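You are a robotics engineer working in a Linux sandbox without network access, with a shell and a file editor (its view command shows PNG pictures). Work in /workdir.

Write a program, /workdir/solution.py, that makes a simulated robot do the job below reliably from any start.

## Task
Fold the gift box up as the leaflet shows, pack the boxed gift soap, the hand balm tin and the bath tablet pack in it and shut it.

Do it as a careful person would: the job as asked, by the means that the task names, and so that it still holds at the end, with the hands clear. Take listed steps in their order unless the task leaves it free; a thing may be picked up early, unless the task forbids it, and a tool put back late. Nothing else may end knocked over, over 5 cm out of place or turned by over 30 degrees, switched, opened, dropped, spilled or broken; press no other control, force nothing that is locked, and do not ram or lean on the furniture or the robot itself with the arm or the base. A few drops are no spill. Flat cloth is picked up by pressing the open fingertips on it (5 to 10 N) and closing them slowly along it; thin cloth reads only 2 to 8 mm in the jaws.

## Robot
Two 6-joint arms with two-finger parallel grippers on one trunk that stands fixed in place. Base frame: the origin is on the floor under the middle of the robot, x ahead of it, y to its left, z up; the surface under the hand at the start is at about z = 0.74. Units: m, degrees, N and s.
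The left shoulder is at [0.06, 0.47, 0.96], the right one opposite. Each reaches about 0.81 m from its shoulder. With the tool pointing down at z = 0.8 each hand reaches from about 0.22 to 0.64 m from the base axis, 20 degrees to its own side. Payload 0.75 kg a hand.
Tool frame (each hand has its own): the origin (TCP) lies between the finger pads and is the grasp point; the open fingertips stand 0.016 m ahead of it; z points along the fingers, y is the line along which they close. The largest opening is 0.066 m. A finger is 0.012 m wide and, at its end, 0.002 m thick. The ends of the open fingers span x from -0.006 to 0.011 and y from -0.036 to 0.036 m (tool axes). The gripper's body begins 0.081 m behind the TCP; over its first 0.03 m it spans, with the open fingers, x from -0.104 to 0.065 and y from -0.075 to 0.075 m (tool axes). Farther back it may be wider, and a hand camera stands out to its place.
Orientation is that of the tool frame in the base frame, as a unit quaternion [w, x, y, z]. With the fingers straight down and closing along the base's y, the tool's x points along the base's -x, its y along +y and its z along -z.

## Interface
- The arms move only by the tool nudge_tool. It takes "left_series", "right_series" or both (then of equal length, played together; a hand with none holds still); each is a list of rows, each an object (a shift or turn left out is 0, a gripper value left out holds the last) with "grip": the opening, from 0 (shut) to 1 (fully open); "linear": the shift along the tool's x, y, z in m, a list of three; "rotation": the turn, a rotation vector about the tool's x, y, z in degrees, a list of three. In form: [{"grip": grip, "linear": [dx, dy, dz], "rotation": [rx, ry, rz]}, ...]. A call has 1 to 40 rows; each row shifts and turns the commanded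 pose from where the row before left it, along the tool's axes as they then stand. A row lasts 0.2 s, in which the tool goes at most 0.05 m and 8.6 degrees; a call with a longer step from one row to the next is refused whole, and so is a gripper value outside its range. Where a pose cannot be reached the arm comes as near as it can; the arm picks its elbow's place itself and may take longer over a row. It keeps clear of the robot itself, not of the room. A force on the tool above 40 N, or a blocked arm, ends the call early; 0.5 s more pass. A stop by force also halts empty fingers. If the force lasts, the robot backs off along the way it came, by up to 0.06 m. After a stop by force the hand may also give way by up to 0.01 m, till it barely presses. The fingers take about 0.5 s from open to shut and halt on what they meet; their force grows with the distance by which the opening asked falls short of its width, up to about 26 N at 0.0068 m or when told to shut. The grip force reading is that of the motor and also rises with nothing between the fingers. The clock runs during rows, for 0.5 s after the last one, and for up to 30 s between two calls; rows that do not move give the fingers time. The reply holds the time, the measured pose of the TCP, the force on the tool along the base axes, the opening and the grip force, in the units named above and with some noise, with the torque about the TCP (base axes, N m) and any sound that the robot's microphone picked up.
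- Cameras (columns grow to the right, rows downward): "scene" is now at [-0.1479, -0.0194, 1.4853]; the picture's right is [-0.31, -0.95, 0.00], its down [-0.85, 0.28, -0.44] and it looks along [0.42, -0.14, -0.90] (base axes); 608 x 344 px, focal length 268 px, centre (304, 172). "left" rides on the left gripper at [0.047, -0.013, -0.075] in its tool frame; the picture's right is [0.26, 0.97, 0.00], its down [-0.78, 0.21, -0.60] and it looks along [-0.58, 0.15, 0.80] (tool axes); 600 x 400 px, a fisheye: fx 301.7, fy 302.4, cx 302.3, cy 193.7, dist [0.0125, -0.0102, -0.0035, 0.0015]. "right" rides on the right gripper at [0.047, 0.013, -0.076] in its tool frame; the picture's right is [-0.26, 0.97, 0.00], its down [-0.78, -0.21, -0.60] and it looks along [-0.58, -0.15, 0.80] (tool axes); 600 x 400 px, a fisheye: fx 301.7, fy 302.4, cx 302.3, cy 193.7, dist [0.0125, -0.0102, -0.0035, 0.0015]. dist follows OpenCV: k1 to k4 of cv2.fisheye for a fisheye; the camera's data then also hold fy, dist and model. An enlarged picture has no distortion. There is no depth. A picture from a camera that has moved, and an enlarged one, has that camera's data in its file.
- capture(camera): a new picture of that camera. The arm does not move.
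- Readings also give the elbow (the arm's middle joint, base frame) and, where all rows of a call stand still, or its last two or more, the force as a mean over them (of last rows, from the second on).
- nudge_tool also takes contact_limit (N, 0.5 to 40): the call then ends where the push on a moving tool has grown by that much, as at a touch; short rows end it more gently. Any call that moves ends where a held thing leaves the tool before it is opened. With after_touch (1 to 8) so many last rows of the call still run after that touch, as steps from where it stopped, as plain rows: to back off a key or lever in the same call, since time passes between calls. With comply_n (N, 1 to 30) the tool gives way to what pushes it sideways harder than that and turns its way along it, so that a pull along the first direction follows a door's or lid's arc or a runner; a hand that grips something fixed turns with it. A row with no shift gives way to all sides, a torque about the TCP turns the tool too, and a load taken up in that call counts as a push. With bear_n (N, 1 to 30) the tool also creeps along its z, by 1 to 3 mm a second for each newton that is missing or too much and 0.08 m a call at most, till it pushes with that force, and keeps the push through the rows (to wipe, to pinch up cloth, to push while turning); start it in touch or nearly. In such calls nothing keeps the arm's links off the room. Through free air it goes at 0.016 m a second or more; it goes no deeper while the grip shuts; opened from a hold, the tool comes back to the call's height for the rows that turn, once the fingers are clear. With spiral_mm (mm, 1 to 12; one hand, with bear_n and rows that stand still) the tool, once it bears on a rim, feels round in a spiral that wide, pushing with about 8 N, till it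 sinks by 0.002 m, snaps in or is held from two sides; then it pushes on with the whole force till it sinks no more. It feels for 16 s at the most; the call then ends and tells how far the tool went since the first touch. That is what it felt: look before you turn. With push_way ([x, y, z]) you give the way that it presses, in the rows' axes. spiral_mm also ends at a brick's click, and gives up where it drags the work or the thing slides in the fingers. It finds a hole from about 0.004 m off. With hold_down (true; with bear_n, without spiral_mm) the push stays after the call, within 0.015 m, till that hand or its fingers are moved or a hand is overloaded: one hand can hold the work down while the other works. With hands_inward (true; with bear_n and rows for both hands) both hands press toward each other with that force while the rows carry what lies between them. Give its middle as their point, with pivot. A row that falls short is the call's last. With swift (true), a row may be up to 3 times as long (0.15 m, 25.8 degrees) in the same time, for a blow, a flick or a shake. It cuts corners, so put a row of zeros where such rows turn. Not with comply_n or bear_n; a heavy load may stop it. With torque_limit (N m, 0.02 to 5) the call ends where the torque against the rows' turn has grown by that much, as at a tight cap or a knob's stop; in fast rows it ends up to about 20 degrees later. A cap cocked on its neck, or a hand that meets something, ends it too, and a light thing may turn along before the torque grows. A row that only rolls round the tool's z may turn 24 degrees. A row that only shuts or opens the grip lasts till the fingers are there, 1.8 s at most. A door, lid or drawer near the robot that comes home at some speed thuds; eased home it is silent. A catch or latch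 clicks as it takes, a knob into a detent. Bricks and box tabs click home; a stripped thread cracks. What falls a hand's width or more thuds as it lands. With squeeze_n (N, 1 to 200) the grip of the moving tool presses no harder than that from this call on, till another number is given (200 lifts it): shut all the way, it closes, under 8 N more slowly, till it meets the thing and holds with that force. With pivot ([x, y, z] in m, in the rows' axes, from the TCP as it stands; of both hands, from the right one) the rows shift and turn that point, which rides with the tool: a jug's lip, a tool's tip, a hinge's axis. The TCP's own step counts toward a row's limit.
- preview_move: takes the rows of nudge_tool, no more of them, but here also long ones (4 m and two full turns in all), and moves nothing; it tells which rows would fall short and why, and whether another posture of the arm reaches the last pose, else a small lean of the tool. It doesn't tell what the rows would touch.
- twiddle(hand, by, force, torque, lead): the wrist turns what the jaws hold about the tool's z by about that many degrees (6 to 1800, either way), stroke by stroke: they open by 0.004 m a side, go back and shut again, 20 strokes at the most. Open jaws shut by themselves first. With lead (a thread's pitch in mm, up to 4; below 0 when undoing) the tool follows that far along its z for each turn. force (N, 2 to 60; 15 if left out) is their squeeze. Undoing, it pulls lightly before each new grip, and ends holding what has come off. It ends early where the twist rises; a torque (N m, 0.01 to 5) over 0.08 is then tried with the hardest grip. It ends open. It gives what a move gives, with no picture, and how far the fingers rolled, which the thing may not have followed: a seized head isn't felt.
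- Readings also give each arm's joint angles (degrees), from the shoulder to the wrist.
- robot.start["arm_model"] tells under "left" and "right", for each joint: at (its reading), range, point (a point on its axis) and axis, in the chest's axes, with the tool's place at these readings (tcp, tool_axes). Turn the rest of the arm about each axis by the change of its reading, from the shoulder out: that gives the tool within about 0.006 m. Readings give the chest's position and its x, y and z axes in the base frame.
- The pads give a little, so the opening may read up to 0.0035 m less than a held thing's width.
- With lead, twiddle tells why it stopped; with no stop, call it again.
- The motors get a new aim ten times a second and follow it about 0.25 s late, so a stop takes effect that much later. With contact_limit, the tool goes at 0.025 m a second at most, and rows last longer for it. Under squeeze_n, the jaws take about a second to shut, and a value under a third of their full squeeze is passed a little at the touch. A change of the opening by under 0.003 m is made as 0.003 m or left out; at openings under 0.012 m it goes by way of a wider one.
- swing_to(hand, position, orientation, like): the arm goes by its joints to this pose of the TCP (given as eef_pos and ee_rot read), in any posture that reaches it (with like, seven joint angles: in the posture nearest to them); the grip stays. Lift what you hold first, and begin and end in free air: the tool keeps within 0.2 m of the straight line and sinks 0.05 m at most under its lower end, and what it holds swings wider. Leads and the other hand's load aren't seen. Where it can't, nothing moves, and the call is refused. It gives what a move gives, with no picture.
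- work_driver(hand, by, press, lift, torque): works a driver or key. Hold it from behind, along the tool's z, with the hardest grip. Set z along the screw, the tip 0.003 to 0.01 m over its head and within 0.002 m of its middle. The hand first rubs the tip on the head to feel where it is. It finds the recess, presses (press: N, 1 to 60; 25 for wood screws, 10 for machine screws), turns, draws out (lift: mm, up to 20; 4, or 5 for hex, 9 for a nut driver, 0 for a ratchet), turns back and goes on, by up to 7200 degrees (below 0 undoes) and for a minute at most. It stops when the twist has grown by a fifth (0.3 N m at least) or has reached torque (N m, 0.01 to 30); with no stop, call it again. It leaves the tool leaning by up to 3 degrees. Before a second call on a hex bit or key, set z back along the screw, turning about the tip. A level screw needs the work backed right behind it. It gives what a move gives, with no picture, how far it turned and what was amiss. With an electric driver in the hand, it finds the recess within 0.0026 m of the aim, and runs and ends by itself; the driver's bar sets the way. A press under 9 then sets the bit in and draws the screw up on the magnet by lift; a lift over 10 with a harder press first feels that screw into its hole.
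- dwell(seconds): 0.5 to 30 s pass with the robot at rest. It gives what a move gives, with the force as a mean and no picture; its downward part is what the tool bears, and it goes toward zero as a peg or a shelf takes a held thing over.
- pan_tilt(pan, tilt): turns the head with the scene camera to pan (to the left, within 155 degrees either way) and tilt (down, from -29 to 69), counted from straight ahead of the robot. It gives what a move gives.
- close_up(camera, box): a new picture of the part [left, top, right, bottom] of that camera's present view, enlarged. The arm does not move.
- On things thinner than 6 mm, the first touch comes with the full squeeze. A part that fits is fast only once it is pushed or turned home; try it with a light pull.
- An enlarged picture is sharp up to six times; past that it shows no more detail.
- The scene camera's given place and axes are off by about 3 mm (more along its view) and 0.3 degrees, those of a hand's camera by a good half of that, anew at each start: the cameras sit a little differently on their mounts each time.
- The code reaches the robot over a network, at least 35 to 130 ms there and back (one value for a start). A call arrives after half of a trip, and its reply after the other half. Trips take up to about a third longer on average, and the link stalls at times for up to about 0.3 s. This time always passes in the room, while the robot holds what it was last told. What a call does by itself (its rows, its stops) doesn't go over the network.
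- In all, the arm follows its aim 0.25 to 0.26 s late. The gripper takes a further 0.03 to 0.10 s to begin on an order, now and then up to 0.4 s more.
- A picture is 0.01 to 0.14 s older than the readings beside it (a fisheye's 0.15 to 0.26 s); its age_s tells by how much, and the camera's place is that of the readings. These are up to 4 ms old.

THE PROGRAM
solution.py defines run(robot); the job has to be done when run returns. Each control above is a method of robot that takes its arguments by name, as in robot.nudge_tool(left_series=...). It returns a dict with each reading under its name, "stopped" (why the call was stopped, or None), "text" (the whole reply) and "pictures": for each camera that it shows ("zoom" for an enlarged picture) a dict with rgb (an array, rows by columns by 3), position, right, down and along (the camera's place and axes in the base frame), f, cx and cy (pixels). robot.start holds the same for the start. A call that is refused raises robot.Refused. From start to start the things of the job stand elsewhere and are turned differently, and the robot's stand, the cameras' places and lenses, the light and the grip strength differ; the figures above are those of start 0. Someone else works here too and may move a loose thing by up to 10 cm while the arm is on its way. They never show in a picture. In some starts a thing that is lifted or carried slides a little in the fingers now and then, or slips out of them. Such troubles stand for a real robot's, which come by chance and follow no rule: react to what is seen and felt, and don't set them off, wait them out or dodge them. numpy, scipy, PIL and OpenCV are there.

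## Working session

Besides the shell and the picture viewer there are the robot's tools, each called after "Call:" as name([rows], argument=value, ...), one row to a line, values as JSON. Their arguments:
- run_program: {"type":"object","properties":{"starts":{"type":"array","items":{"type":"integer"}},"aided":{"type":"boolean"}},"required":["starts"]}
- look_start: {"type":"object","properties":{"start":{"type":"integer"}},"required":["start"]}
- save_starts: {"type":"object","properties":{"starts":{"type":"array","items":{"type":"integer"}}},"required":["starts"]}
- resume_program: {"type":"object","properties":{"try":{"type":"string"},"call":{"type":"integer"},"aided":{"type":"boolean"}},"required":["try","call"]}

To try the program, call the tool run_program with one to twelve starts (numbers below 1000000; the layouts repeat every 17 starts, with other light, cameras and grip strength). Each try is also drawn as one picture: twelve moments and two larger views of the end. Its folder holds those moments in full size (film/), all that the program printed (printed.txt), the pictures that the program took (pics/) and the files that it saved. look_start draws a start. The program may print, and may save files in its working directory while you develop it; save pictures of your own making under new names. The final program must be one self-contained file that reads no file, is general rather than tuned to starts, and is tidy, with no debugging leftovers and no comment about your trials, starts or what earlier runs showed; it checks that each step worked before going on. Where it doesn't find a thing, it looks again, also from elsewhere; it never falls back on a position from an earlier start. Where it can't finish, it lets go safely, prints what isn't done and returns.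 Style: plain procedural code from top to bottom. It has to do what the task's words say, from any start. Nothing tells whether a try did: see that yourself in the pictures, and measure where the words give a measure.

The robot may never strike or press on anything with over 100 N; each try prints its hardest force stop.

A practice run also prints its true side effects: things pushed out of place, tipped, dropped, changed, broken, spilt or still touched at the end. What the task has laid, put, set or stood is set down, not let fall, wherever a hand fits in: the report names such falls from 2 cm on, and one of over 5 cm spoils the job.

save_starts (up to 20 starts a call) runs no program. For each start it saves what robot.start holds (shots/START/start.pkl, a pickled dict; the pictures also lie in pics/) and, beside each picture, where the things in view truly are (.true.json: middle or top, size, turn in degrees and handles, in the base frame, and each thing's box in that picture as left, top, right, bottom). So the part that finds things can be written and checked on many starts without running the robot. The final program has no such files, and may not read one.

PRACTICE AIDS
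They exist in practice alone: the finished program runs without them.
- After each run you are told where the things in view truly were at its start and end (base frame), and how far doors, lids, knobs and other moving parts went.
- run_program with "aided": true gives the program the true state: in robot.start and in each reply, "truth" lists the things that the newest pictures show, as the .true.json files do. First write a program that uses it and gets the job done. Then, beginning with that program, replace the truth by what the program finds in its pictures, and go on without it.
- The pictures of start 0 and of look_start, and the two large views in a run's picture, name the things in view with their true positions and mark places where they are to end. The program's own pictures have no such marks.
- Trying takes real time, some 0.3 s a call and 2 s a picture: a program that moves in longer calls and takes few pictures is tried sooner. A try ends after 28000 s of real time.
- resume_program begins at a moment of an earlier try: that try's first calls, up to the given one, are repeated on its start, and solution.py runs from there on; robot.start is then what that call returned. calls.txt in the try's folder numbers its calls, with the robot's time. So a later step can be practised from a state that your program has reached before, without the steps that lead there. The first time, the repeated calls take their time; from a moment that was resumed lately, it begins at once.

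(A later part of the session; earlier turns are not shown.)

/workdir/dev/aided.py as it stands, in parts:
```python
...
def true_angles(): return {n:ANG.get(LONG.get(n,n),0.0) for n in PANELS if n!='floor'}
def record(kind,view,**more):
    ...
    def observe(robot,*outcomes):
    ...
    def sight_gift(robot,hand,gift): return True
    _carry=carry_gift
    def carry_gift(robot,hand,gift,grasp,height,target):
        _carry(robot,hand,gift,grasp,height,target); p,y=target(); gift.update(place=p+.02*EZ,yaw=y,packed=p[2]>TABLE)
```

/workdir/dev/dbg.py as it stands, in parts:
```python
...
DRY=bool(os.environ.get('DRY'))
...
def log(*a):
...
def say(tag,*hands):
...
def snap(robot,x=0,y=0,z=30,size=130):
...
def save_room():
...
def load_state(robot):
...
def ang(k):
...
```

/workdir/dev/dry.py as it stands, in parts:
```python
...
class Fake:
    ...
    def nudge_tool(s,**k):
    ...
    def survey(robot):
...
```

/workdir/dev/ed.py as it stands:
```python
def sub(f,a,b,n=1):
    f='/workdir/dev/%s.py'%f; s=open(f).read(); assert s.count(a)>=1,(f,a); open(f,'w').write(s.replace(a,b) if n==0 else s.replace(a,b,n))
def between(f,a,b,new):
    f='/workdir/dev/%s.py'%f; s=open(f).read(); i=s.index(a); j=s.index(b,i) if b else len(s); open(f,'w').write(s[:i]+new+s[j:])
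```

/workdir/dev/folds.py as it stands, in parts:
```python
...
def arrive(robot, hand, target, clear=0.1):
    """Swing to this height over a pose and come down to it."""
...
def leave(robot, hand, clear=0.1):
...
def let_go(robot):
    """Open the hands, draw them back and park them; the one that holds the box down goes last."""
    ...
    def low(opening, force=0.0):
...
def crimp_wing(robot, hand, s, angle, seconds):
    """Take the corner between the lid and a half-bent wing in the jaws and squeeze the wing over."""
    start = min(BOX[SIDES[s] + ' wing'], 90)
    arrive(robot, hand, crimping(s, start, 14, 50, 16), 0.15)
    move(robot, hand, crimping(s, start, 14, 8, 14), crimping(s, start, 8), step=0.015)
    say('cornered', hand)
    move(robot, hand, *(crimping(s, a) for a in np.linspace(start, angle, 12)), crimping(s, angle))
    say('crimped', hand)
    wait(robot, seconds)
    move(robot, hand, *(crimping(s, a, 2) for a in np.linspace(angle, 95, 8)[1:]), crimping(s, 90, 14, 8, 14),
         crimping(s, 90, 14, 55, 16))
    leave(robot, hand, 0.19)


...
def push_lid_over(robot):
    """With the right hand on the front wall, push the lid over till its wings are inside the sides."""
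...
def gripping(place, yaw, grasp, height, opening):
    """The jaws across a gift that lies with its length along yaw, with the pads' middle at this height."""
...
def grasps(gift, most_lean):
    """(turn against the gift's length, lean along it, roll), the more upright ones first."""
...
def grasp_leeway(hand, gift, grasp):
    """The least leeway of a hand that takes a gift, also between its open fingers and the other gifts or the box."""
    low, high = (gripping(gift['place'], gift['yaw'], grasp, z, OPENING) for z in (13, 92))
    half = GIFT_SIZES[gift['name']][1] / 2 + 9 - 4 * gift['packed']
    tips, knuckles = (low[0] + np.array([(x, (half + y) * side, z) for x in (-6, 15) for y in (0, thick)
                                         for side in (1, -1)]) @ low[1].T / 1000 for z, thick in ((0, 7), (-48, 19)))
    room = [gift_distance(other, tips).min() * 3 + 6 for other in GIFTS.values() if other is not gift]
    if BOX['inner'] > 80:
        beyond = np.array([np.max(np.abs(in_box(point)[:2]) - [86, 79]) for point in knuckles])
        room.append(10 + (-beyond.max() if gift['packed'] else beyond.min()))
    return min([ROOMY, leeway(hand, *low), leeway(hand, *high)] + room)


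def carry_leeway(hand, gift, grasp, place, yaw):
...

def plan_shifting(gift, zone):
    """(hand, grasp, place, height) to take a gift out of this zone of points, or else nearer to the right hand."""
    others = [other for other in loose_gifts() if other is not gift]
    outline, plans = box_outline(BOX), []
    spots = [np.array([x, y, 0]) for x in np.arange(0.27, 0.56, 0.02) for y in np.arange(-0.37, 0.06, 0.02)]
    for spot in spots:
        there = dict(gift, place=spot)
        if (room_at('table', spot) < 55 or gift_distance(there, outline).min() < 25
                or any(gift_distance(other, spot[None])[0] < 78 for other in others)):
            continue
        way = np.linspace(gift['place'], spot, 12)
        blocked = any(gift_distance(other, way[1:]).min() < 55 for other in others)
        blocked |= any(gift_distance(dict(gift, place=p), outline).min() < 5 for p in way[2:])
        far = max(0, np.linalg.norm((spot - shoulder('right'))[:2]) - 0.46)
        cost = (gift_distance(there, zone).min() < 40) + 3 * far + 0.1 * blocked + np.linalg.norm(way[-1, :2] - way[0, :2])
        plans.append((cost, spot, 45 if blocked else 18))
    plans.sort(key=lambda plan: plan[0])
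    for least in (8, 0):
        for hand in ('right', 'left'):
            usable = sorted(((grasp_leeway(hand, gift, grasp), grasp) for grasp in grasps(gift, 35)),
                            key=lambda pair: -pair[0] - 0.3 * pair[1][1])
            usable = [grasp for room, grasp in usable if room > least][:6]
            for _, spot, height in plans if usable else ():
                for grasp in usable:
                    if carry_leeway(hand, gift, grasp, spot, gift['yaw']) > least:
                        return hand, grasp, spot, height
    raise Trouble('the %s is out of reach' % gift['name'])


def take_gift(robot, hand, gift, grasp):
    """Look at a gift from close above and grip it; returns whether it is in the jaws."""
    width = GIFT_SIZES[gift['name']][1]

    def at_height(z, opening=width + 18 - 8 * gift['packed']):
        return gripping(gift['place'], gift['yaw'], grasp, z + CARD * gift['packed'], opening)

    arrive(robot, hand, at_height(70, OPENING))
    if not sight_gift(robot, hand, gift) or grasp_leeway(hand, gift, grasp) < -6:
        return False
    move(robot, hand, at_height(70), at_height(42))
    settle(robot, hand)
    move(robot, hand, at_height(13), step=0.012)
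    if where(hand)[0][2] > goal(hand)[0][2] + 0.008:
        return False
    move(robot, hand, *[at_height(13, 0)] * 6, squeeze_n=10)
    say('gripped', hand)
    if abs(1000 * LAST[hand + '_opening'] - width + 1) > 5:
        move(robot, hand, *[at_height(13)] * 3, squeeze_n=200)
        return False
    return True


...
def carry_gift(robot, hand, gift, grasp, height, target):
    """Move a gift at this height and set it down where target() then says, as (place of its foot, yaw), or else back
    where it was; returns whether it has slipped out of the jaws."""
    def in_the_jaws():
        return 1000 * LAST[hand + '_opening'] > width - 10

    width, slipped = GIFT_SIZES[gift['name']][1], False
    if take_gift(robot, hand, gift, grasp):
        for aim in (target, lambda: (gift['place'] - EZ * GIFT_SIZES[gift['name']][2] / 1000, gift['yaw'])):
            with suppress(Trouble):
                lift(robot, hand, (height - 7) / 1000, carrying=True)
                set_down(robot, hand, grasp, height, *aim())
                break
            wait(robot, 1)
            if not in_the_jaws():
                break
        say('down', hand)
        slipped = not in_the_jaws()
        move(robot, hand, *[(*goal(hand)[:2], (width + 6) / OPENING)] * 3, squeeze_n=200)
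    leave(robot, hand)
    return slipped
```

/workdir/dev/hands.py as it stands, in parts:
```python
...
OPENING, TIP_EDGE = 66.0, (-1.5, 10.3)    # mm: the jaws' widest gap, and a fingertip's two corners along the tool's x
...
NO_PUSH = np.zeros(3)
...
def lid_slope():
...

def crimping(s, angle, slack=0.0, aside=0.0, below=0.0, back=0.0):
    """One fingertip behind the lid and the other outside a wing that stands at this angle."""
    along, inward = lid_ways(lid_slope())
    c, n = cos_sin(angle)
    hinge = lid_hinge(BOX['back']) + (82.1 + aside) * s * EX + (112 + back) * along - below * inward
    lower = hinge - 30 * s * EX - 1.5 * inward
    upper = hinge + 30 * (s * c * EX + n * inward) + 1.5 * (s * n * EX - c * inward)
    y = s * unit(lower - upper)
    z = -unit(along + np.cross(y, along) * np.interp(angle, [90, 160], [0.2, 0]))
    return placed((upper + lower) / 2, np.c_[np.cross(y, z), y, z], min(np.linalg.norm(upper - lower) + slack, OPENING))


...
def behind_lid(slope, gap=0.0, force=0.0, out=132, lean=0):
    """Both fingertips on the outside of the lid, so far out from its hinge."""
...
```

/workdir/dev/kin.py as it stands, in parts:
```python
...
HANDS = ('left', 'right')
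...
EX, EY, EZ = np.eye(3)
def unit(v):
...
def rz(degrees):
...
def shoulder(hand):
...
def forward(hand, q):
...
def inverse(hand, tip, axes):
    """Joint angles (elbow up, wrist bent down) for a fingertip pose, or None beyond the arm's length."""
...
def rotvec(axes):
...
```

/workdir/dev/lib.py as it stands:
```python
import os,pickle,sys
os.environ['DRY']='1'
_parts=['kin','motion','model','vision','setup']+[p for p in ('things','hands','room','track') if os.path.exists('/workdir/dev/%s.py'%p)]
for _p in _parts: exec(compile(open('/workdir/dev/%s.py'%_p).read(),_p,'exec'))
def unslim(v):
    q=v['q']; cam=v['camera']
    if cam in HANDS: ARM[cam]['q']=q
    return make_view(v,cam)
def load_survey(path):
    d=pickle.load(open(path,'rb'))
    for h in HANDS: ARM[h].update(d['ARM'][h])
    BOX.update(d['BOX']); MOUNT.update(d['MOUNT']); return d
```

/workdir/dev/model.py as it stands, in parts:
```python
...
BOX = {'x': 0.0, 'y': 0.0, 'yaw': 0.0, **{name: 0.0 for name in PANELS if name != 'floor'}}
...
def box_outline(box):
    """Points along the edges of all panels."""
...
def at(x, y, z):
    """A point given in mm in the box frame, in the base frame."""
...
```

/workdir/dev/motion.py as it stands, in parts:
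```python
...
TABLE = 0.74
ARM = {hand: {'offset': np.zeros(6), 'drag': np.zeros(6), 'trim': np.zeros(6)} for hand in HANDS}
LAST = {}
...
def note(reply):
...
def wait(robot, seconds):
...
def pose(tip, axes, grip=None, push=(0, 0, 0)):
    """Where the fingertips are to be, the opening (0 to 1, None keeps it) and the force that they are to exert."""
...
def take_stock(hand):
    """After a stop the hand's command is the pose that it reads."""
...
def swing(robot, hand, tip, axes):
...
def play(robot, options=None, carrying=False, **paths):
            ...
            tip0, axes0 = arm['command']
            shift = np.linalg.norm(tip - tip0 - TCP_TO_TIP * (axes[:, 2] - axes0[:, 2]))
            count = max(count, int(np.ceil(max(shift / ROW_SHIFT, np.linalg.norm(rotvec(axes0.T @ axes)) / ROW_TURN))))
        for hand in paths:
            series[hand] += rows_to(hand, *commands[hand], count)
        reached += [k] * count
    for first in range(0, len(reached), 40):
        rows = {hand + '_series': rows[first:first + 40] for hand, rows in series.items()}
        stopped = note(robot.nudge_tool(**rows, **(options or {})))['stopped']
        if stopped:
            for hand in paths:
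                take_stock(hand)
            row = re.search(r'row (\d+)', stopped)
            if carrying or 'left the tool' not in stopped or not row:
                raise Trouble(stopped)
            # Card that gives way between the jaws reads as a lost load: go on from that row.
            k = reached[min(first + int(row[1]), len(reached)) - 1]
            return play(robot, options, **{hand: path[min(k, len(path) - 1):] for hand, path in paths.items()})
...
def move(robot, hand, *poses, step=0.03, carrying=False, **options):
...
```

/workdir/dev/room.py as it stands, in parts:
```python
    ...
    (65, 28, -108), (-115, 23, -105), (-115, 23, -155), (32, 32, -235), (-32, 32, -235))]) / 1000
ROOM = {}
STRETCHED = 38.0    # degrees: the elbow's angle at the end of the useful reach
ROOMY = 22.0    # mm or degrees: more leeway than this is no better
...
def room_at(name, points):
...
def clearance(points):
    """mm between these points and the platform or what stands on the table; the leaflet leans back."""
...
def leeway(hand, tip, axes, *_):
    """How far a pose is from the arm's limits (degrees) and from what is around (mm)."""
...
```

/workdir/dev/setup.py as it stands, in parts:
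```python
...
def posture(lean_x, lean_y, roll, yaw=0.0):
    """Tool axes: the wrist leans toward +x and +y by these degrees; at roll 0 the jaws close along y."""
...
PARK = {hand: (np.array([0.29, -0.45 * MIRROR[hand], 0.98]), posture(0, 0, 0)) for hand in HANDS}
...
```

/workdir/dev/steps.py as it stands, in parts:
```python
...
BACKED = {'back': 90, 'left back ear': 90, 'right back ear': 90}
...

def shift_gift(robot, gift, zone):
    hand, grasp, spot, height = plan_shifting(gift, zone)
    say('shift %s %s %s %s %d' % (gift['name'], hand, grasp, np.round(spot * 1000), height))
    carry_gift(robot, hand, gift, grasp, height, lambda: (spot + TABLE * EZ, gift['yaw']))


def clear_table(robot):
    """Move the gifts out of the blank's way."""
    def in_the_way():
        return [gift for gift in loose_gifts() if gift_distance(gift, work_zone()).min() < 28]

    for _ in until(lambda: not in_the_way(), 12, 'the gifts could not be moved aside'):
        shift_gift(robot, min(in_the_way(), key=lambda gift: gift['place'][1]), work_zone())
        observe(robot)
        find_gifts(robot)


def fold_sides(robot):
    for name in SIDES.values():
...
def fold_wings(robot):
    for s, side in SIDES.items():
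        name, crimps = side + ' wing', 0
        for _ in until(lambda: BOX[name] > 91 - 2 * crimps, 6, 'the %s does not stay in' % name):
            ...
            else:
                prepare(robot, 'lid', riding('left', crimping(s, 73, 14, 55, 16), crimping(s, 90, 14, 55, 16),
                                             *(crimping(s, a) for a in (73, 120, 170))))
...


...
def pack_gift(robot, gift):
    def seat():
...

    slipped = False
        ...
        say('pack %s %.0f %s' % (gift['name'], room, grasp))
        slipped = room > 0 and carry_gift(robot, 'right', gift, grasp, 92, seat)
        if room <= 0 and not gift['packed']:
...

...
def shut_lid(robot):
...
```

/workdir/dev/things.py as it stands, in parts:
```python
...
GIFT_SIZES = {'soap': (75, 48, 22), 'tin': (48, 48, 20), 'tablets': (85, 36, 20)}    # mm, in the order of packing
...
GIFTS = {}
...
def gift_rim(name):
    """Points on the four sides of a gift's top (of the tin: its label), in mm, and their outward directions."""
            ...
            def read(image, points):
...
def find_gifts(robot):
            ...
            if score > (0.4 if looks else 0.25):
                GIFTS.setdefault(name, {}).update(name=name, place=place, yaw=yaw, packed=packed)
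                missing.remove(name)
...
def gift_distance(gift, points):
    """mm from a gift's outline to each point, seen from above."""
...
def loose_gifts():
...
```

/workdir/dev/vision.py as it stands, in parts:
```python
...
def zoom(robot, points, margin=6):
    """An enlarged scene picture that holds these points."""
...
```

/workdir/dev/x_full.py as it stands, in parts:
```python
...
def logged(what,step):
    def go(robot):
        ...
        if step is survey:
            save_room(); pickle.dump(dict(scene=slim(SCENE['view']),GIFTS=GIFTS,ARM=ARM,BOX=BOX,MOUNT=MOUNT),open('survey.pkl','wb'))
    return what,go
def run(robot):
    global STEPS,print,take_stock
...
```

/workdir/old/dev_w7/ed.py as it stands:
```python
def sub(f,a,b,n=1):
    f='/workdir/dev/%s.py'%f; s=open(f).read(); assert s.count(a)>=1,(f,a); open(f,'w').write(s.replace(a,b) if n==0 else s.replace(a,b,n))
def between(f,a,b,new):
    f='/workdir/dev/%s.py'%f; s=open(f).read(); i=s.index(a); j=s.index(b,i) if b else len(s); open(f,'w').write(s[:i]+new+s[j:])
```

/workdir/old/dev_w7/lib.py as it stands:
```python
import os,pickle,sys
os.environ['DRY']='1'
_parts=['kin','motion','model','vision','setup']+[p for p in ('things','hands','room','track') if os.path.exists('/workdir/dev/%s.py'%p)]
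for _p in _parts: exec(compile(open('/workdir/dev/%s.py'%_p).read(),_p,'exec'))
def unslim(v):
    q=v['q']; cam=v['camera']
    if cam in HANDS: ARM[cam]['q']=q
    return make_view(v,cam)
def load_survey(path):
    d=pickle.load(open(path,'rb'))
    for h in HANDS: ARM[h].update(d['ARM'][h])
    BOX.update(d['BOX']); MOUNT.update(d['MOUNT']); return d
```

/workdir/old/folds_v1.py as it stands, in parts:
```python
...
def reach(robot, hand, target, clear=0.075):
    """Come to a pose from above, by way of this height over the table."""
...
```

```bash
cd /workdir && python3 - <<'E'
exec(open('dev/ed.py').read())
sub('hands','def crimping(s, angle, slack=0.0, aside=0.0, below=0.0, back=0.0):','def crimping(s, angle, slack=0.0, aside=0.0, below=0.0, back=0.0):')
sub('hands','(112 + back) * along','(115 + back) * along')
sub('folds','''crimping(s, start, 14, 50, 16), 0.15)
    move(robot, hand, crimping(s, start, 14, 8, 14), crimping''','''crimping(s, start, 14, 55, 22, 40), 0.18)
    move(robot, hand, crimping(s, start, 14, 8, 16), crimping''')
sub('folds','''crimping(s, 90, 14, 8, 14),
         crimping(s, 90, 14, 55, 16))''','''crimping(s, 90, 14, 8, 16),
         crimping(s, 90, 14, 55, 22, 40))''')
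sub('steps','''crimping(s, 73, 14, 55, 16), crimping(s, 90, 14, 55, 16),''','''*(crimping(s, a, 14, 55, 22, 40) for a in (73, 90)),''')
E
cat > dev/x_p.py <<'E'
def run(robot):
    note(robot.start)
    for h in HANDS: take_stock(h)
    for h in HANDS: swing(robot,h,*PARK[h])
    h='right'; swing(robot,h,np.array([.33,-.1,.9]),posture(0,0,0)); first=True
    for y,z,lx,ly,roll in [(-.06,z,0,0,0) for z in (.746,.78,.81,.84,.87,.9)]+[(-.06,.746,0,0,r) for r in (45,90,135,-90)]+[(y,.746,0,0,90) for y in (.06,-.15,-.25,-.35,-.45)]+[(-.06,z,l,0,90) for z in (.746,.81) for l in (10,20,30)]+[(-.06,.746,0,-20,90),(-.06,.746,20,-20,0)]:
        tip0,ax0=ARM[h]['command']; ax=posture(lx,ly,roll); tip=np.array([.29,y,z])
        rows=[{'linear':(ax0.T@((tip-.016*ax[:,2])-(tip0-.016*ax0[:,2]))).tolist(),'rotation':rotvec(ax0.T@ax).tolist()}]+[{'linear':(ax.T@[-.004,0,0]).tolist()}]*35
        r=robot.preview_move(right_series=rows)
        if first: log(r['text'][:700],list(r)); first=False
        m=re.search(r'rows? (\d+)',r['text'])
        log(y,z,lx,ly,roll,'x=%.3f'%(.29-.004*(int(m[1])-1)) if m else None,re.findall(r'row \d+: ([^;]*)',r['text'])[:1])
E
./mk x_p
```

```text
(no output)
```

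Call:
run_program(starts=[44], aided=true)

```text
start 44: the program ran to its end; ended at 7 s after 26 calls; force stops 0; side effects: none; picture: runs/065_start44/film.png
truly, at the start (base frame, m): gift box middle [0.414, 0.246, 0.741], turned 1.0 degrees; boxed gift soap middle [0.27, -0.099, 0.751], turned 109.0 degrees; gift box inside top [0.414, 0.248, 0.743], turned 1.0 degrees; hand balm tin middle [0.509, -0.038, 0.75], turned -21.0 degrees; bath tablet pack middle [0.425, -0.127, 0.75], turned 17.0 degrees; gift box back wall middle [0.412, 0.354, 0.741], turned to -0.0 degrees (shut 90.0, open 0.0); gift box left back ear middle [0.299, 0.352, 0.741], turned to 0.0 degrees (shut 90.0, open 0.0); gift box left side middle [0.301, 0.244, 0.741], turned to -0.0 degrees (shut 90.0, open 0.0); gift box lid middle [0.411, 0.457, 0.741], turned to 0.0 degrees (shut 90.0, open 0.0); gift box right back ear middle [0.525, 0.355, 0.741], turned to 0.0 degrees (shut 90.0, open 0.0); gift box left lid wing middle [0.308, 0.459, 0.741], turned to 0.0 degrees (shut 90.0, open 0.0); gift box right side middle [0.527, 0.248, 0.741], turned to -0.0 degrees (shut 90.0, open 0.0); gift box right lid wing middle [0.513, 0.462, 0.741], turned to 0.0 degrees (shut 90.0, open 0.0); gift box front wall middle [0.415, 0.138, 0.741], turned to -0.0 degrees (shut 90.0, open 0.0); gift box left front ear middle [0.302, 0.137, 0.741], turned to -0.0 degrees (shut 90.0, open 0.0); gift box wall top middle [0.416, 0.108, 0.741], turned to -0.0 degrees (shut 90.0, open 0.0)
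truly, at the end (base frame, m): gift box middle [0.414, 0.246, 0.741], turned 1.0 degrees; boxed gift soap middle [0.27, -0.099, 0.751], turned 109.0 degrees; gift box inside top [0.414, 0.248, 0.743], turned 1.0 degrees; hand balm tin middle [0.509, -0.038, 0.75], turned -21.0 degrees; bath tablet pack middle [0.425, -0.127, 0.75], turned 17.0 degrees; gift box left lid wing middle [0.308, 0.459, 0.741], turned to 0.0 degrees (shut 90.0, open 0.0); gift box inner wall middle [0.416, 0.078, 0.741], turned to -0.0 degrees (shut 90.0, open 0.0); gift box left back ear middle [0.299, 0.352, 0.741], turned to 0.0 degrees (shut 90.0, open 0.0); gift box lid middle [0.411, 0.457, 0.741], turned to 0.0 degrees (shut 90.0, open 0.0); gift box wall top middle [0.416, 0.108, 0.741], turned to -0.0 degrees (shut 90.0, open 0.0); gift box left front ear middle [0.302, 0.137, 0.741], turned to -0.0 degrees (shut 90.0, open 0.0); gift box back wall middle [0.412, 0.354, 0.741], turned to -0.0 degrees (shut 90.0, open 0.0); gift box lid flap middle [0.41, 0.556, 0.741], turned to 0.0 degrees (shut 90.0, open 0.0); gift box front wall middle [0.415, 0.138, 0.741], turned to -0.0 degrees (shut 90.0, open 0.0); gift box left side middle [0.301, 0.244, 0.741], turned to -0.0 degrees (shut 90.0, open 0.0); gift box right lid wing middle [0.513, 0.462, 0.741], turned to 0.0 degrees (shut 90.0, open 0.0)
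truly, parts that move: gift box back wall turns from 90 (shut) to 0 (open) degrees: -0 at the start, -0 to -0 on the way, -0 at the end; gift box left back ear turns from 90 (shut) to 0 (open) degrees: 0 at the start, 0 to 0 on the way, 0 at the end; gift box left side turns from 90 (shut) to 0 (open) degrees: -0 at the start, -0 to -0 on the way, -0 at the end; gift box lid turns from 90 (shut) to 0 (open) degrees: 0 at the start, 0 to 0 on the way, 0 at the end; gift box right back ear turns from 90 (shut) to 0 (open) degrees: 0 at the start, 0 to 0 on the way, 0 at the end; gift box left lid wing turns from 90 (shut) to 0 (open) degrees: 0 at the start, 0 to 0 on the way, 0 at the end; gift box right side turns from 90 (shut) to 0 (open) degrees: -0 at the start, -0 to -0 on the way, -0 at the end; gift box right lid wing turns from 90 (shut) to 0 (open) degrees: 0 at the start, 0 to 0 on the way, 0 at the end
```

```bash
cd /workdir && cat runs/065_start44/out.txt
```

```text
right hand would fall short: row 16, 17, 18, 19, 20, 21, 22, 23, 24, 25, 26, 27, 28, 29, 30, 31, 32, 33, 34, 35, 36 (row 16: the arm would meet the robot's body; short by 0.005 m and 0.0 degrees; no clear posture reaches the last pose from here) ['stopped', 'text', 'right hand would fall short', 'truth', 'pictures']
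-0.06 0.746 0 0 0 x=0.230 ["the arm would meet the robot's body"]
-0.06 0.78 0 0 0 x=0.194 ["the arm would meet the robot's body"]
-0.06 0.81 0 0 0 x=0.186 ["the arm would meet the robot's body"]
-0.06 0.84 0 0 0 None []
-0.06 0.87 0 0 0 None []
-0.06 0.9 0 0 0 None []
-0.06 0.746 0 0 45 x=0.234 ["the arm would meet the robot's body"]
-0.06 0.746 0 0 90 x=0.246 ["the arm would meet the robot's body"]
-0.06 0.746 0 0 135 x=0.238 ["the arm would meet the robot's body"]
-0.06 0.746 0 0 -90 x=0.246 ["the arm would meet the robot's body"]
0.06 0.746 0 0 90 x=0.246 ["the arm would meet the robot's body"]
-0.15 0.746 0 0 90 x=0.246 ["the arm would meet the robot's body"]
-0.25 0.746 0 0 90 x=0.246 ["the arm would meet the robot's body"]
-0.35 0.746 0 0 90 x=0.246 ["the arm would meet the robot's body"]
-0.45 0.746 0 0 90 x=0.246 ["the arm would meet the robot's body"]
-0.06 0.746 10 0 90 x=0.222 ["the arm would meet the robot's body"]
-0.06 0.746 20 0 90 x=0.210 ["the arm would meet the robot's body"]
-0.06 0.746 30 0 90 x=0.202 ["the arm would meet the robot's body"]
-0.06 0.81 10 0 90 x=0.210 ["the arm would meet the robot's body"]
-0.06 0.81 20 0 90 x=0.206 ["the arm would meet the robot's body"]
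-0.06 0.81 30 0 90 x=0.206 ["the arm would meet the robot's body"]
-0.06 0.746 0 -20 90 x=0.250 ["the arm would meet the robot's body"]
-0.06 0.746 20 -20 0 x=0.182 ["the arm would meet the robot's body"]
```

```bash
cd /workdir && cat > tmp/t2.py <<'E'
exec(open('/workdir/dev/lib.py').read())
import glob
np.set_printoptions(precision=1,suppress=True,linewidth=200)
for f in sorted(glob.glob('runs/06[34]*/survey.pkl')):
    load_survey(f); o=[]
    for h,y in (('right',-.056),('left',.2)):
        tip=np.array([.221,y,.80]); ax=rz(115)@posture(-15,0,0) if h=='right' else posture(0,0,0)
        q=inverse(h,tip,ax); o+=[1000*(forward(h,q-ARM[h]['offset'])[0]-tip),ARM[h]['offset']]
    print(f[5:17],*o)
E
python3 tmp/t2.py
```

```text
063_start19/ [-1.8 -3.6  1.1] [ 0.7 -0.   0.3 -1.3 -2.  -2.3] [-0.8  0.9  0.4] [-0.   0.3 -0.4 -0.   0.2 -0.2]
063_start21/ [-1.3  1.2  0.5] [-1.2  0.3 -0.1  3.1  0.7 -1.1] [-2.5 -1.8  1.3] [ 1.2  0.4 -0.3 -3.9  0.3 -0. ]
063_start22/ [ 5.  -2.8 -1.2] [ 1.  -0.5  0.6 -0.5 -1.1  0.6] [  3.2 -11.4   0.7] [-0.4  0.4 -0.6 -0.4  4.  -2.6]
063_start24/ [-0.4 -1.1  1. ] [ 0.6 -0.1  0.4 -1.5 -1.3  3. ] [-1.2  3.3  1. ] [-0.6  0.2 -0.   1.5 -1.   0.1]
063_start29/ [2.7 4.  3.8] [ 0.4  0.4 -0.1 -1.6  0.9 -2.3] [ 0.3 -4.9  2.9] [ 0.6  0.7 -0.4 -2.3  1.4  4.2]
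063_start31/ [ 0.1 -5.  -1.5] [ 0.3 -0.3  0.3  0.6 -1.6  3.2] [-0.6 -2.2 -0.3] [-0.6  0.2 -0.4  0.6  1.  -2.1]
064_start34/ [-0.8  6.1 -1.1] [-1.  -0.1 -0.1  1.3  2.  -4.1] [ 1.8  7.4 -0.5] [-0.2 -0.1 -0.   2.6 -1.4 -0.7]
064_start35/ [2.7 3.7 0.8] [-0.2  0.   0.   0.4  1.2 -1.7] [ 1.7 -3.7 -1. ] [ 0.5 -0.2 -0.1 -1.3  1.3 -0.6]
064_start36/ [-3.  -5.1  1.6] [ 0.6  0.3 -0.2 -1.3 -1.8 -2.2] [-1.5  1.   0.8] [-0.1  0.5 -0.5 -0.1  0.3 -0.2]
064_start37/ [4.9 1.4 1.5] [ 0.6  0.   0.2 -0.4  0.3  3.4] [  4.6 -10.7   0.7] [-0.8  0.2 -0.1  1.2  3.2 -3.6]
064_start38/ [-0.8  2.4  0.1] [-1.2  0.   0.3  3.2  0.5 -0.9] [-2.6 -1.4  1.5] [ 1.2  0.5 -0.4 -3.9  0.4 -0.1]
064_start39/ [ 4.3 -4.7 -0.1] [ 1.1 -0.1  0.1 -0.5 -1.1  0.6] [  2.2 -12.7   1.1] [-0.7  0.5 -0.6 -0.3  4.1 -2.6]
064_start40/ [-1.  -1.5  2.8] [ 0.6  0.7 -0.9 -2.1  0.2 -0.3] [-4.   3.4  0.8] [ 1.1  0.3 -0.3 -3.1 -1.   2.1]
064_start41/ [ 0.1 -1.3  0.2] [ 0.7 -0.2  0.2 -1.6 -0.9  3. ] [-1.1  3.7  0.7] [-0.5  0.1 -0.   1.5 -1.1  0.5]
064_start42/ [2.5 4.2 4.1] [ 0.9  0.4 -0.4 -3.5  1.1  2.5] [0.5 2.1 0.6] [ 0.6  0.3 -0.3 -0.8 -0.1  2.1]
064_start43/ [2.2 4.4 3.4] [-0.   0.6 -0.5 -0.6  1.8  4.1] [ 1.4 -4.   1.4] [ 0.3  0.4 -0.3 -1.1  1.4  3.6]
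064_start44/ [-3.3 -3.2 -1.9] [-1.6  0.2 -0.2  4.5  0.  -1.8] [-2.  -2.5  0.8] [-0.3  0.1  0.  -0.5  0.1 -2. ]
064_start45/ [-0.2  8.6  5.3] [-0.5  0.4  0.2 -0.7  1.3 -1.3] [1.4 3.2 1.2] [-0.6  0.3 -0.2  2.4 -0.4  1.4]
```

```bash
cd /workdir && python3 - <<'E'
exec(open('dev/ed.py').read())
sub('motion','''        stopped = note(robot.nudge_tool(**rows, **(options or {})))['stopped']
''','''        reply = note(robot.nudge_tool(**rows, **(options or {})))
        stopped = reply['stopped'] or ''.join(re.findall(r'.*out of reach.*', reply['text']))
''')
sub('room','''ROOM = {}
''','''FINGERS = np.array([(4 + (7 + 0.27 * up) * x, (38 + 0.4 * up) * y, -up) for up in range(0, 90, 11)
                    for x in (1, -1) for y in (1, -1)]) / 1000
ROOM = {}
''')
sub('folds','''    room = [gift_distance(other, tips).min() * 3 + 6 for other in GIFTS.values() if other is not gift]
''','''    room = [gift_distance(other, tips).min() * 3 + 6 for other in GIFTS.values() if other is not gift]
    room.append(clearance(low[0] + FINGERS @ low[1].T) - 14)
''')
between('folds','def plan_shifting','def take_gift','''def plan_shifting(gift, zone):
    """(hand, grasp, place, height) to take a gift out of this zone of points, or else nearer to the right hand;
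    None where no hand can grip it."""
    others = [other for other in loose_gifts() if other is not gift]
    outline, plans = box_outline(BOX), []
    spots = [np.array([x, y, 0]) for x in np.arange(0.29, 0.56, 0.02) for y in np.arange(-0.37, 0.06, 0.02)]
    for spot in spots:
        there = dict(gift, place=spot)
        if (room_at('table', spot) < 55 or gift_distance(there, outline).min() < 25
                or any(gift_distance(other, spot[None])[0] < 78 for other in others)):
            continue
        way = np.linspace(gift['place'], spot, 12)
        blocked = any(gift_distance(other, way[1:]).min() < 55 for other in others)
        blocked |= any(gift_distance(dict(gift, place=p), outline).min() < 5 for p in way[2:])
        far = max(0, np.linalg.norm((spot - shoulder('right'))[:2]) - 0.46)
        cost = (gift_distance(there, zone).min() < 40) + 3 * far + 0.1 * blocked + np.linalg.norm(way[-1, :2] - way[0, :2])
        plans.append((cost, spot, 18 if not blocked else 45 if outline[:, 2].max() < TABLE + 0.02 else 92))
    plans.sort(key=lambda plan: plan[0])
    for least in (8, 0):
        for hand in ('right', 'left'):
            usable = sorted(((grasp_leeway(hand, gift, grasp), grasp) for grasp in grasps(gift, 35)),
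                            key=lambda pair: -pair[0] - 0.3 * pair[1][1])
            usable = [grasp for room, grasp in usable if room > least][:6]
            for _, spot, height in plans if usable else ():
                for grasp in usable:
                    if carry_leeway(hand, gift, grasp, spot, gift['yaw']) > least:
                        return hand, grasp, spot, height
    return None


def free_room(gift, place):
    """mm between a gift that lies at this place and all that is around it."""
    rim = place + np.c_[gift_rim(gift['name'])[0].reshape(-1, 2), np.zeros(48)] @ rz(gift['yaw']).T / 1000
    return min([clearance(rim) - 20, gift_distance(dict(gift, place=place), box_outline(BOX)).min()]
               + [gift_distance(other, rim).min() for other in GIFTS.values() if other is not gift])


def drag_gift(robot, gift, toward):
    """Press on the top of a gift that cannot be gripped where it lies, and draw it clear, if possible this way."""
    def worth(shift):
        room = [free_room(gift, place + shift * share) for share in np.linspace(0, 1, 7)]
        nearer = np.linalg.norm((toward - place)[:2]) - np.linalg.norm((toward - place - shift)[:2])
        return min(room[-1], 40) + 500 * nearer - 100 * (min(room) < min(room[0] - 2, 5))

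    def on_top(axes, shift, push=NO_PUSH):
        return pose(place + shift - axes[:, 0] * np.mean(TIP_EDGE) / 1000, axes, 0.4, push)

    def room(hand, axes):
        stations = [on_top(axes, way + EZ * up) for way in (0 * shift, shift) for up in (0, 0.08)]
        return min([ROOMY, clearance(stations[0][0] + FINGERS @ axes.T) - 14] + [leeway(hand, *s) for s in stations])

    place = gift['place']
    shift = max((rz(angle) @ EX * far for angle in range(0, 360, 15) for far in (0.02, 0.04, 0.06)), key=worth)
    hand, axes = max(((hand, gripping(place, gift['yaw'] + 90, grasp, 0, 0)[1]) for hand in HANDS
                      for grasp in grasps(gift, 35)), key=lambda plan: room(*plan) - 40 * plan[1][2, 2])
    say('drag %s %s %s %.0f' % (gift['name'], hand, np.round(shift * 1000), room(hand, axes)))
    arrive(robot, hand, on_top(axes, 0.015 * EZ))
    move(robot, hand, on_top(axes, 0.002 * EZ), on_top(axes, 0.002 * EZ, -6 * EZ),
         on_top(axes, shift + 0.002 * EZ, 3 * unit(shift) - 6 * EZ), step=0.006)
    say('dragged', hand)
    leave(robot, hand)


''')
sub('folds','''    width, slipped = GIFT_SIZES[gift['name']][1], False
    if take_gift(robot, hand, gift, grasp):
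''','''    width, slipped = GIFT_SIZES[gift['name']][1], False
    gift['misses'] += 1
    if take_gift(robot, hand, gift, grasp):
        gift['misses'] = 0
''')
sub('things',"GIFTS.setdefault(name, {})","GIFTS.setdefault(name, {'misses': 0})")
sub('folds','''    say('dragged', hand)
''','''    say('dragged', hand)
    gift['misses'] = 0
''')
between('steps','def shift_gift','def clear_table','''def shift_gift(robot, gift, zone):
    plan = gift['misses'] < 3 and plan_shifting(gift, zone)
    if not plan:
        return drag_gift(robot, gift, np.array([0.38, -0.25, TABLE]))
    hand, grasp, spot, height = plan
    say('shift %s %s %s %s %d' % (gift['name'], hand, grasp, np.round(spot * 1000), height))
    carry_gift(robot, hand, gift, grasp, height, lambda: (spot + TABLE * EZ, gift['yaw']))


''')
between('steps','''        slipped = room > 0 and''','''        observe(robot)
        find_gifts(robot)


def pack_gifts''','''        if room > 0 and gift['misses'] < 3:
            slipped = carry_gift(robot, 'right', gift, grasp, 92, seat)
        elif not gift['packed']:
            shift_gift(robot, gift, box_outline(BOX))
        else:
            slipped = False
            drag_gift(robot, gift, seat()[0])
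''')
E
grep -n "def pack_gift(" -A22 dev/steps.py; ./mk x_full run=064_start44 t=86.2 steps=1:2 v=1
```

```text
152:def pack_gift(robot, gift):
153-    def seat():
154-        observe(robot)
155-        return at(*GIFT_SEATS[gift['name']][:2], CARD), BOX['yaw'] - grasp[0]
156-
157-    slipped = False
158-    for _ in until(lambda: well_packed(gift) and not slipped, 10, 'the %s is not in its place' % gift['name']):
159-        room, grasp = plan_packing(gift)
160-        say('pack %s %.0f %s' % (gift['name'], room, grasp))
161-        if room > 0 and gift['misses'] < 3:
162-            slipped = carry_gift(robot, 'right', gift, grasp, 92, seat)
163-        elif not gift['packed']:
164-            shift_gift(robot, gift, box_outline(BOX))
165-        else:
166-            slipped = False
167-            drag_gift(robot, gift, seat()[0])
168-        observe(robot)
169-        find_gifts(robot)
170-
171-
172-def pack_gifts(robot):
173-    poses = closing_poses()
174-    for x, y, lean in GIFT_SEATS.values():
shift_gift:1770 < clear_table:1784 < go:2070 < run:1953 < run:2082 < <module>:122 KeyError('misses')
DRY FAILED
resume 064_start44 call [('69', 's'), ('70', 's')] 86.2
```

```bash
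cd /workdir && python3 - <<'E'
exec(open('dev/ed.py').read())
sub('dbg',"    save_room()\n    for h","    save_room()\n    for k in GIFTS.values(): k.setdefault('misses',0)\n    for h")
sub('aided',"    _carry=carry_gift\n","""    _carry=carry_gift; _drag=drag_gift
    def drag_gift(robot,gift,toward): _drag(robot,gift,toward); gift['place']=gift['place']+[.05,-.02,0]
""")
E
./mk x_full run=064_start44 t=86.2 steps=1:3 v=1
```

```text
The gift box is folded, packed and shut.
dry ok: calls 95 drags 3 time 177 cpu 14
resume 064_start44 call [('69', 's'), ('70', 's')] 86.2
```

```bash
cd /workdir && ./mk x_full run=064_start44 t=86.2 steps=1:
```

```text
The gift box is folded, packed and shut.
  NEAR before end {'swing right card': '-15(0,-45,133)'}
dry ok: calls 395 drags 9 time 769 cpu 37
resume 064_start44 call [('69', 's'), ('70', 's')] 86.2
```

Call:
resume_program(try="064_start44", call=70, aided=true)

```text
start 44: the program ran to its end; ended at 1076 s after 552 calls; force stops 0; side effects: none; picture: runs/066_start44/film.png
truly, at the start (base frame, m): gift box middle [0.414, 0.246, 0.741], turned 1.0 degrees; boxed gift soap middle [0.27, -0.099, 0.751], turned 109.0 degrees; gift box inside top [0.414, 0.248, 0.743], turned 1.0 degrees; hand balm tin middle [0.509, -0.038, 0.75], turned -21.0 degrees; bath tablet pack middle [0.425, -0.127, 0.75], turned 17.0 degrees; gift box back wall middle [0.412, 0.354, 0.741], turned to -0.0 degrees (shut 90.0, open 0.0); gift box left back ear middle [0.299, 0.352, 0.741], turned to 0.0 degrees (shut 90.0, open 0.0); gift box left side middle [0.301, 0.244, 0.741], turned to -0.0 degrees (shut 90.0, open 0.0); gift box lid middle [0.411, 0.457, 0.741], turned to 0.0 degrees (shut 90.0,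 open 0.0); gift box right back ear middle [0.525, 0.355, 0.741], turned to 0.0 degrees (shut 90.0, open 0.0); gift box left lid wing middle [0.308, 0.459, 0.741], turned to 0.0 degrees (shut 90.0, open 0.0); gift box right side middle [0.527, 0.248, 0.741], turned to -0.0 degrees (shut 90.0, open 0.0); gift box right lid wing middle [0.513, 0.462, 0.741], turned to 0.0 degrees (shut 90.0, open 0.0); gift box front wall middle [0.415, 0.138, 0.741], turned to -0.0 degrees (shut 90.0, open 0.0); gift box left front ear middle [0.302, 0.137, 0.741], turned to -0.0 degrees (shut 90.0, open 0.0); gift box wall top middle [0.416, 0.108, 0.741], turned to -0.0 degrees (shut 90.0, open 0.0)
truly, at the end (base frame, m): gift box middle [0.331, -0.03, 0.741], turned -9.0 degrees; gift box inside top [0.332, -0.028, 0.743], turned -9.0 degrees; hand balm tin middle [0.293, 0.0, 0.753], turned -29.0 degrees; bath tablet pack middle [0.308, -0.055, 0.753], turned -9.0 degrees; gift box wall top middle [0.319, -0.107, 0.795], turned to 89.8 degrees (shut 90.0, open 0.0); gift box front wall middle [0.318, -0.11, 0.768], turned to 89.5 degrees (shut 90.0, open 0.0); gift box lid flap middle [0.32, -0.099, 0.78], turned to 89.6 degrees (shut 90.0, open 0.0); gift box inner wall middle [0.32, -0.103, 0.768], turned to 89.4 degrees (shut 90.0, open 0.0); gift box left front ear middle [0.262, -0.098, 0.768], turned to 89.6 degrees (shut 90.0, open 0.0)
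truly, parts that move: gift box back wall turns from 90 (shut) to 0 (open) degrees: -0 at the start, -0.8 to 90.5 on the way, 90 at the end; gift box left back ear turns from 90 (shut) to 0 (open) degrees: 0 at the start, -52.2 to 147.2 on the way, 89.6 at the end; gift box left side turns from 90 (shut) to 0 (open) degrees: -0 at the start, -0 to 152.9 on the way, 89.9 at the end; gift box lid turns from 90 (shut) to 0 (open) degrees: 0 at the start, -6.7 to 92.5 on the way, 89.5 at the end; gift box right back ear turns from 90 (shut) to 0 (open) degrees: 0 at the start, -64.6 to 143.7 on the way, 89.8 at the end; gift box left lid wing turns from 90 (shut) to 0 (open) degrees: 0 at the start, 0 to 172 on the way, 99.7 at the end; gift box right side turns from 90 (shut) to 0 (open) degrees: -0 at the start, -0 to 157.6 on the way, 89.5 at the end; gift box right lid wing turns from 90 (shut) to 0 (open) degrees: 0 at the start, 0 to 165.6 on the way, 95.8 at the end
```

```bash
cd /workdir && ls runs | tail -1; python3 dev/rep.py 066 | head; head -22 runs/066*/out.txt | cut -c1-150; grep -A1 "cornered\|crimped" runs/066*/out.txt | cut -c1-130
```

```text
066_start44
066_start44 t1076 slid7 tow2 side2 ear4 up1 seat1 back1 wing2 crimp2 flap1 grip5 shut1 {'right lid wing': 96, 'left lid wing': 100}
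       !! 4.50 times; it has an f, cx and cy of its own
       !! 4.50 times; it has an f, cx and cy of its own
     OBS t=1076.2 @(334,-24,-9) 263 0.86 D:88 moved(-1,-3,-1) | err(3,2,0) P?76/90 
  !! 4.50 times; it has an f, cx and cy of its own
  !! 4.50 times; it has an f, cx and cy of its own
==== clearing the table 86.2
clearing the table t=86.2 
drag soap right [ 42. -42.   0.] 20 t=87.4 
dragged t=96.2 r(-150,-345,22) e(3,-1,0) f(3,8,3) o26 
OBS t=99.8 @(414,250,1) 366 1.00  moved(0,0,0) | err(0,0,0) 
GIFTS soap(268,-99)110 e(2,-1) tin(511,-33)0 e(2,1) tablets(430,-248)17 e(2,1)
shift soap right (0, -20, 0) [ 290. -250.    0.] 18 t=99.8 
SIGHT soap 0.56 (-1,2) dyaw 1
gripped t=111.4 r(-158,-339,6) e(-2,-1,-2) f(-2,-3,3) o48 
down t=116.2 r(-135,-492,8) e(0,0,1) f(2,1,2) o48 
OBS t=121.3 @(414,250,1) 365 1.00  moved(0,0,0) | err(0,0,0) 
GIFTS soap(291,-251)110 e(2,0) tin(511,-33)0 e(2,1) tablets(430,-248)18 e(2,1)
shift tin right (60, -25, 180) [ 490. -330.    0.] 45 t=121.3 
SIGHT tin 0.87 (-1,-2) dyaw 0
gripped t=135.7 r(89,-287,4) e(-2,0,-1) f(-8,-7,3) o47 
down t=143.2 r(65,-581,5) e(0,0,1) f(-6,-1,3) o47 
OBS t=148.1 @(414,250,1) 366 1.00  moved(0,0,0) | err(0,0,0) 
GIFTS soap(291,-251)110 e(2,0) tin(492,-326)0 e(3,1) tablets(430,-248)18 e(2,1)
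==== folding the sides 148.1
folding the sides t=148.1 
cornered t=770.5 l(76,212,106) e(1,0,0) f(8,1,-5) o59 rw=73 D=-2
crimped t=774.4 l(61,221,101) e(5,4,0) f(5,0,0) o10 box=393,70,1 y-1 t0 rw=165 D=-1
OBS t=786.2 @(395,73,-1) 258 0.97 rw:96 moved(0,0,0) | err(2,-1,0) 
--
cornered t=847.6 l(-74,212,106) e(1,-1,1) f(-3,0,-4) o58 lw=76 D=-1
crimped t=851.3 l(-59,217,98) e(-2,-2,-1) f(-9,-1,1) o7 lw=172
OBS t=863.3 @(384,30,-8) 274 0.98 lw:101 moved(0,0,0) | err(2,-1,1) 
```

```bash
cd /workdir && dev/lg 066 44 "==== shutting" | cut -c1-150; cat > dev/x_t.py <<'E'
def run(robot):
    load_state(robot)
    shut_lid(robot)
    for k in range(6):
        snap(robot,0,0,54,60); wait(robot,10); zoom(robot,[at(-40,-40,54),at(40,40,54)]); log(LAST['time_s'],ang('D'),ang('P'))
E
./mk x_t run=066_start44 t=$(grep "==== shutting" runs/066_start44/out.txt | awk '{print $NF}')
```

```text
==== shutting the lid 1018.8
OBS 1026 @(334,-22,-8) 307 0.95  moved(0,0,0) | err(2,0,1) 
pushed 1038 l(1,-17,140) e(1,0,0) f(-8,11,0) o50 r(-2,-80,53) e(-2,0,-1) f(-2,-6,13) o50 box=333,-24,1 y-8 D=49 rf=90
OBS 1046 @(335,-21,-8) 150 0.95 B:90 D:60 rb:90 lb:90 moved(1,1,0) | err(2,0,0) 
blocked 1055 l(-1,85,41) e(-1,-1,0) f(-6,6,3) o50 r(3,-53,114) e(-1,0,0) f(1,1,4) o39 P=78 D=61 rf=90
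entered 1061 l(-1,84,41) e(-1,-2,-1) f(-3,5,1) o50 r(4,-60,66) e(-1,0,-1) f(0,-1,-4) o23 box=332,-25,1 y-8 P=104 D=82
pressed 1063 l(-1,82,41) e(-1,-4,0) f(-5,3,2) o50 r(3,-79,62) e(-1,-1,-1) f(-3,-7,1) o46 box=331,-30,1 y-9 P=93 D=86
pressed 1064 l(-1,82,41) e(-1,-4,0) f(-3,3,1) o50 r(3,-79,53) e(-1,-1,-2) f(1,0,4) o46 P=90 D=91
pressed 1065 l(-1,82,41) e(-1,-4,0) f(-4,4,1) o50 r(1,-81,48) e(-3,-2,-6) f(0,2,4) o46 P=88 D=92
OBS 1076 @(334,-24,-9) 263 0.86 D:88 moved(-1,-3,-1) | err(3,2,0) P?76/90 
PRINT The gift box is folded, packed and shut.
==== end 1076.2
  NEAR before end {'swing right card': '-15(0,-45,133)'}
dry ok: calls 46 drags None time 110 cpu 1
resume 066_start44 call [('589', 's')] 1018.8
```

Call:
resume_program(try="066_start44", call=589, aided=true)

```text
start 44: the program ran to its end; ended at 1142 s after 48 calls; force stops 0; side effects: none; picture: runs/067_start44/film.png
truly, at the start (base frame, m): gift box middle [0.414, 0.246, 0.741], turned 1.0 degrees; boxed gift soap middle [0.27, -0.099, 0.751], turned 109.0 degrees; gift box inside top [0.414, 0.248, 0.743], turned 1.0 degrees; hand balm tin middle [0.509, -0.038, 0.75], turned -21.0 degrees; bath tablet pack middle [0.425, -0.127, 0.75], turned 17.0 degrees; gift box back wall middle [0.412, 0.354, 0.741], turned to -0.0 degrees (shut 90.0, open 0.0); gift box left back ear middle [0.299, 0.352, 0.741], turned to 0.0 degrees (shut 90.0, open 0.0); gift box left side middle [0.301, 0.244, 0.741], turned to -0.0 degrees (shut 90.0, open 0.0); gift box lid middle [0.411, 0.457, 0.741], turned to 0.0 degrees (shut 90.0, open 0.0); gift box right back ear middle [0.525, 0.355, 0.741], turned to 0.0 degrees (shut 90.0, open 0.0); gift box left lid wing middle [0.308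, 0.459, 0.741], turned to 0.0 degrees (shut 90.0, open 0.0); gift box right side middle [0.527, 0.248, 0.741], turned to -0.0 degrees (shut 90.0, open 0.0); gift box right lid wing middle [0.513, 0.462, 0.741], turned to 0.0 degrees (shut 90.0, open 0.0); gift box front wall middle [0.415, 0.138, 0.741], turned to -0.0 degrees (shut 90.0, open 0.0); gift box left front ear middle [0.302, 0.137, 0.741], turned to -0.0 degrees (shut 90.0, open 0.0); gift box wall top middle [0.416, 0.108, 0.741], turned to -0.0 degrees (shut 90.0, open 0.0)
truly, at the end (base frame, m): gift box middle [0.331, -0.032, 0.741], turned -9.0 degrees; gift box inside top [0.331, -0.03, 0.743], turned -9.0 degrees; gift box wall top middle [0.318, -0.109, 0.795], turned to 89.8 degrees (shut 90.0, open 0.0); gift box front wall middle [0.318, -0.112, 0.768], turned to 89.5 degrees (shut 90.0, open 0.0); gift box inner wall middle [0.319, -0.105, 0.768], turned to 89.4 degrees (shut 90.0, open 0.0); gift box lid flap middle [0.32, -0.101, 0.772], turned to 87.4 degrees (shut 90.0, open 0.0); gift box left front ear middle [0.262, -0.1, 0.768], turned to 89.6 degrees (shut 90.0, open 0.0)
truly, parts that move: gift box back wall turns from 90 (shut) to 0 (open) degrees: -0 at the start, -0.8 to 90.5 on the way, 90.4 at the end; gift box left back ear turns from 90 (shut) to 0 (open) degrees: 0 at the start, -52.2 to 147.2 on the way, 89.9 at the end; gift box left side turns from 90 (shut) to 0 (open) degrees: -0 at the start, -0 to 152.9 on the way, 89.9 at the end; gift box lid turns from 90 (shut) to 0 (open) degrees: 0 at the start, -6.7 to 92.3 on the way, 92.3 at the end; gift box right back ear turns from 90 (shut) to 0 (open) degrees: 0 at the start, -64.6 to 143.7 on the way, 90.7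 at the end; gift box left lid wing turns from 90 (shut) to 0 (open) degrees: 0 at the start, 0 to 172 on the way, 99.7 at the end; gift box right side turns from 90 (shut) to 0 (open) degrees: -0 at the start, -0 to 157.6 on the way, 89.5 at the end; gift box right lid wing turns from 90 (shut) to 0 (open) degrees: 0 at the start, 0 to 165.6 on the way, 95.8 at the end
```

```bash
cd /workdir && tail -10 runs/067*/out.txt | cut -c1-150
```

```text
pressed t=1062.2 l(-2,81,42) e(-2,-4,1) f(-3,2,1) o50 r(3,-79,63) e(-1,-1,-1) f(-3,-7,2) o46 box=331,-31,1 y-9 t0 P=94 D=86
pressed t=1063.2 l(-2,81,42) e(-2,-4,1) f(-4,2,2) o50 r(3,-79,53) e(-2,0,-2) f(1,1,3) o46 B=90 P=89 D=91
pressed t=1064.0 l(-2,81,42) e(-2,-4,1) f(-4,2,2) o50 r(1,-82,48) e(-4,-4,-6) f(-1,-2,3) o46 box=331,-32,1 y-9 t0 B=90 P=88 D=92
OBS t=1074.7 @(334,-26,-9) 263 0.87 D:88 moved(-1,-5,-1) | err(3,2,0) P?76/88 
1087.2 92.1 87.4
1098.1 92.1 87.4
1108.9 92.1 87.4
1119.7 92.1 87.4
1130.5 92.1 87.4
1141.4 92.1 87.4
```

```bash
cd /workdir && cat > dev/x_t.py <<'E'
def peek(robot,tag):
    wait(robot,2)
    v=zoom(robot,np.vstack([box_outline(dict(BOX,back=b,lid=l)) for b,l in ((30,0),(90,0),(90,90))]),8); say(tag); record('box',v,before=dict(BOX),angles=true_angles())
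    log(tag,[(k,ang(k)) for k in('B','D','P','lw','rw')])
    BOX.update(back=ang('B'),lid=ang('D'),flap=ang('P'))
def run(robot):
    load_state(robot)
    push_lid_over(robot); BOX.update(BACKED,lid=60)
    let_go(robot); peek(robot,'A')
    if DRY: return
    observe(robot)
    if lid_slope()<130: push_lid_over(robot)
    else: arrive(robot,'left',behind_lid(lid_slope(),12,0,75,40),.2)
    move(robot,'left',*(behind_lid(a,0,2,75,40) for a in (155,160,165,170,175)),step=.005); say('down','left'); wait(robot,3)
    BOX.update(BACKED,lid=70)
    let_go(robot); peek(robot,'B')
E
./mk x_t run=066_start44 t=1018.8
```

```text
dry ok: calls 18 drags None time 29 cpu 0
resume 066_start44 call [('589', 's')] 1018.8
```

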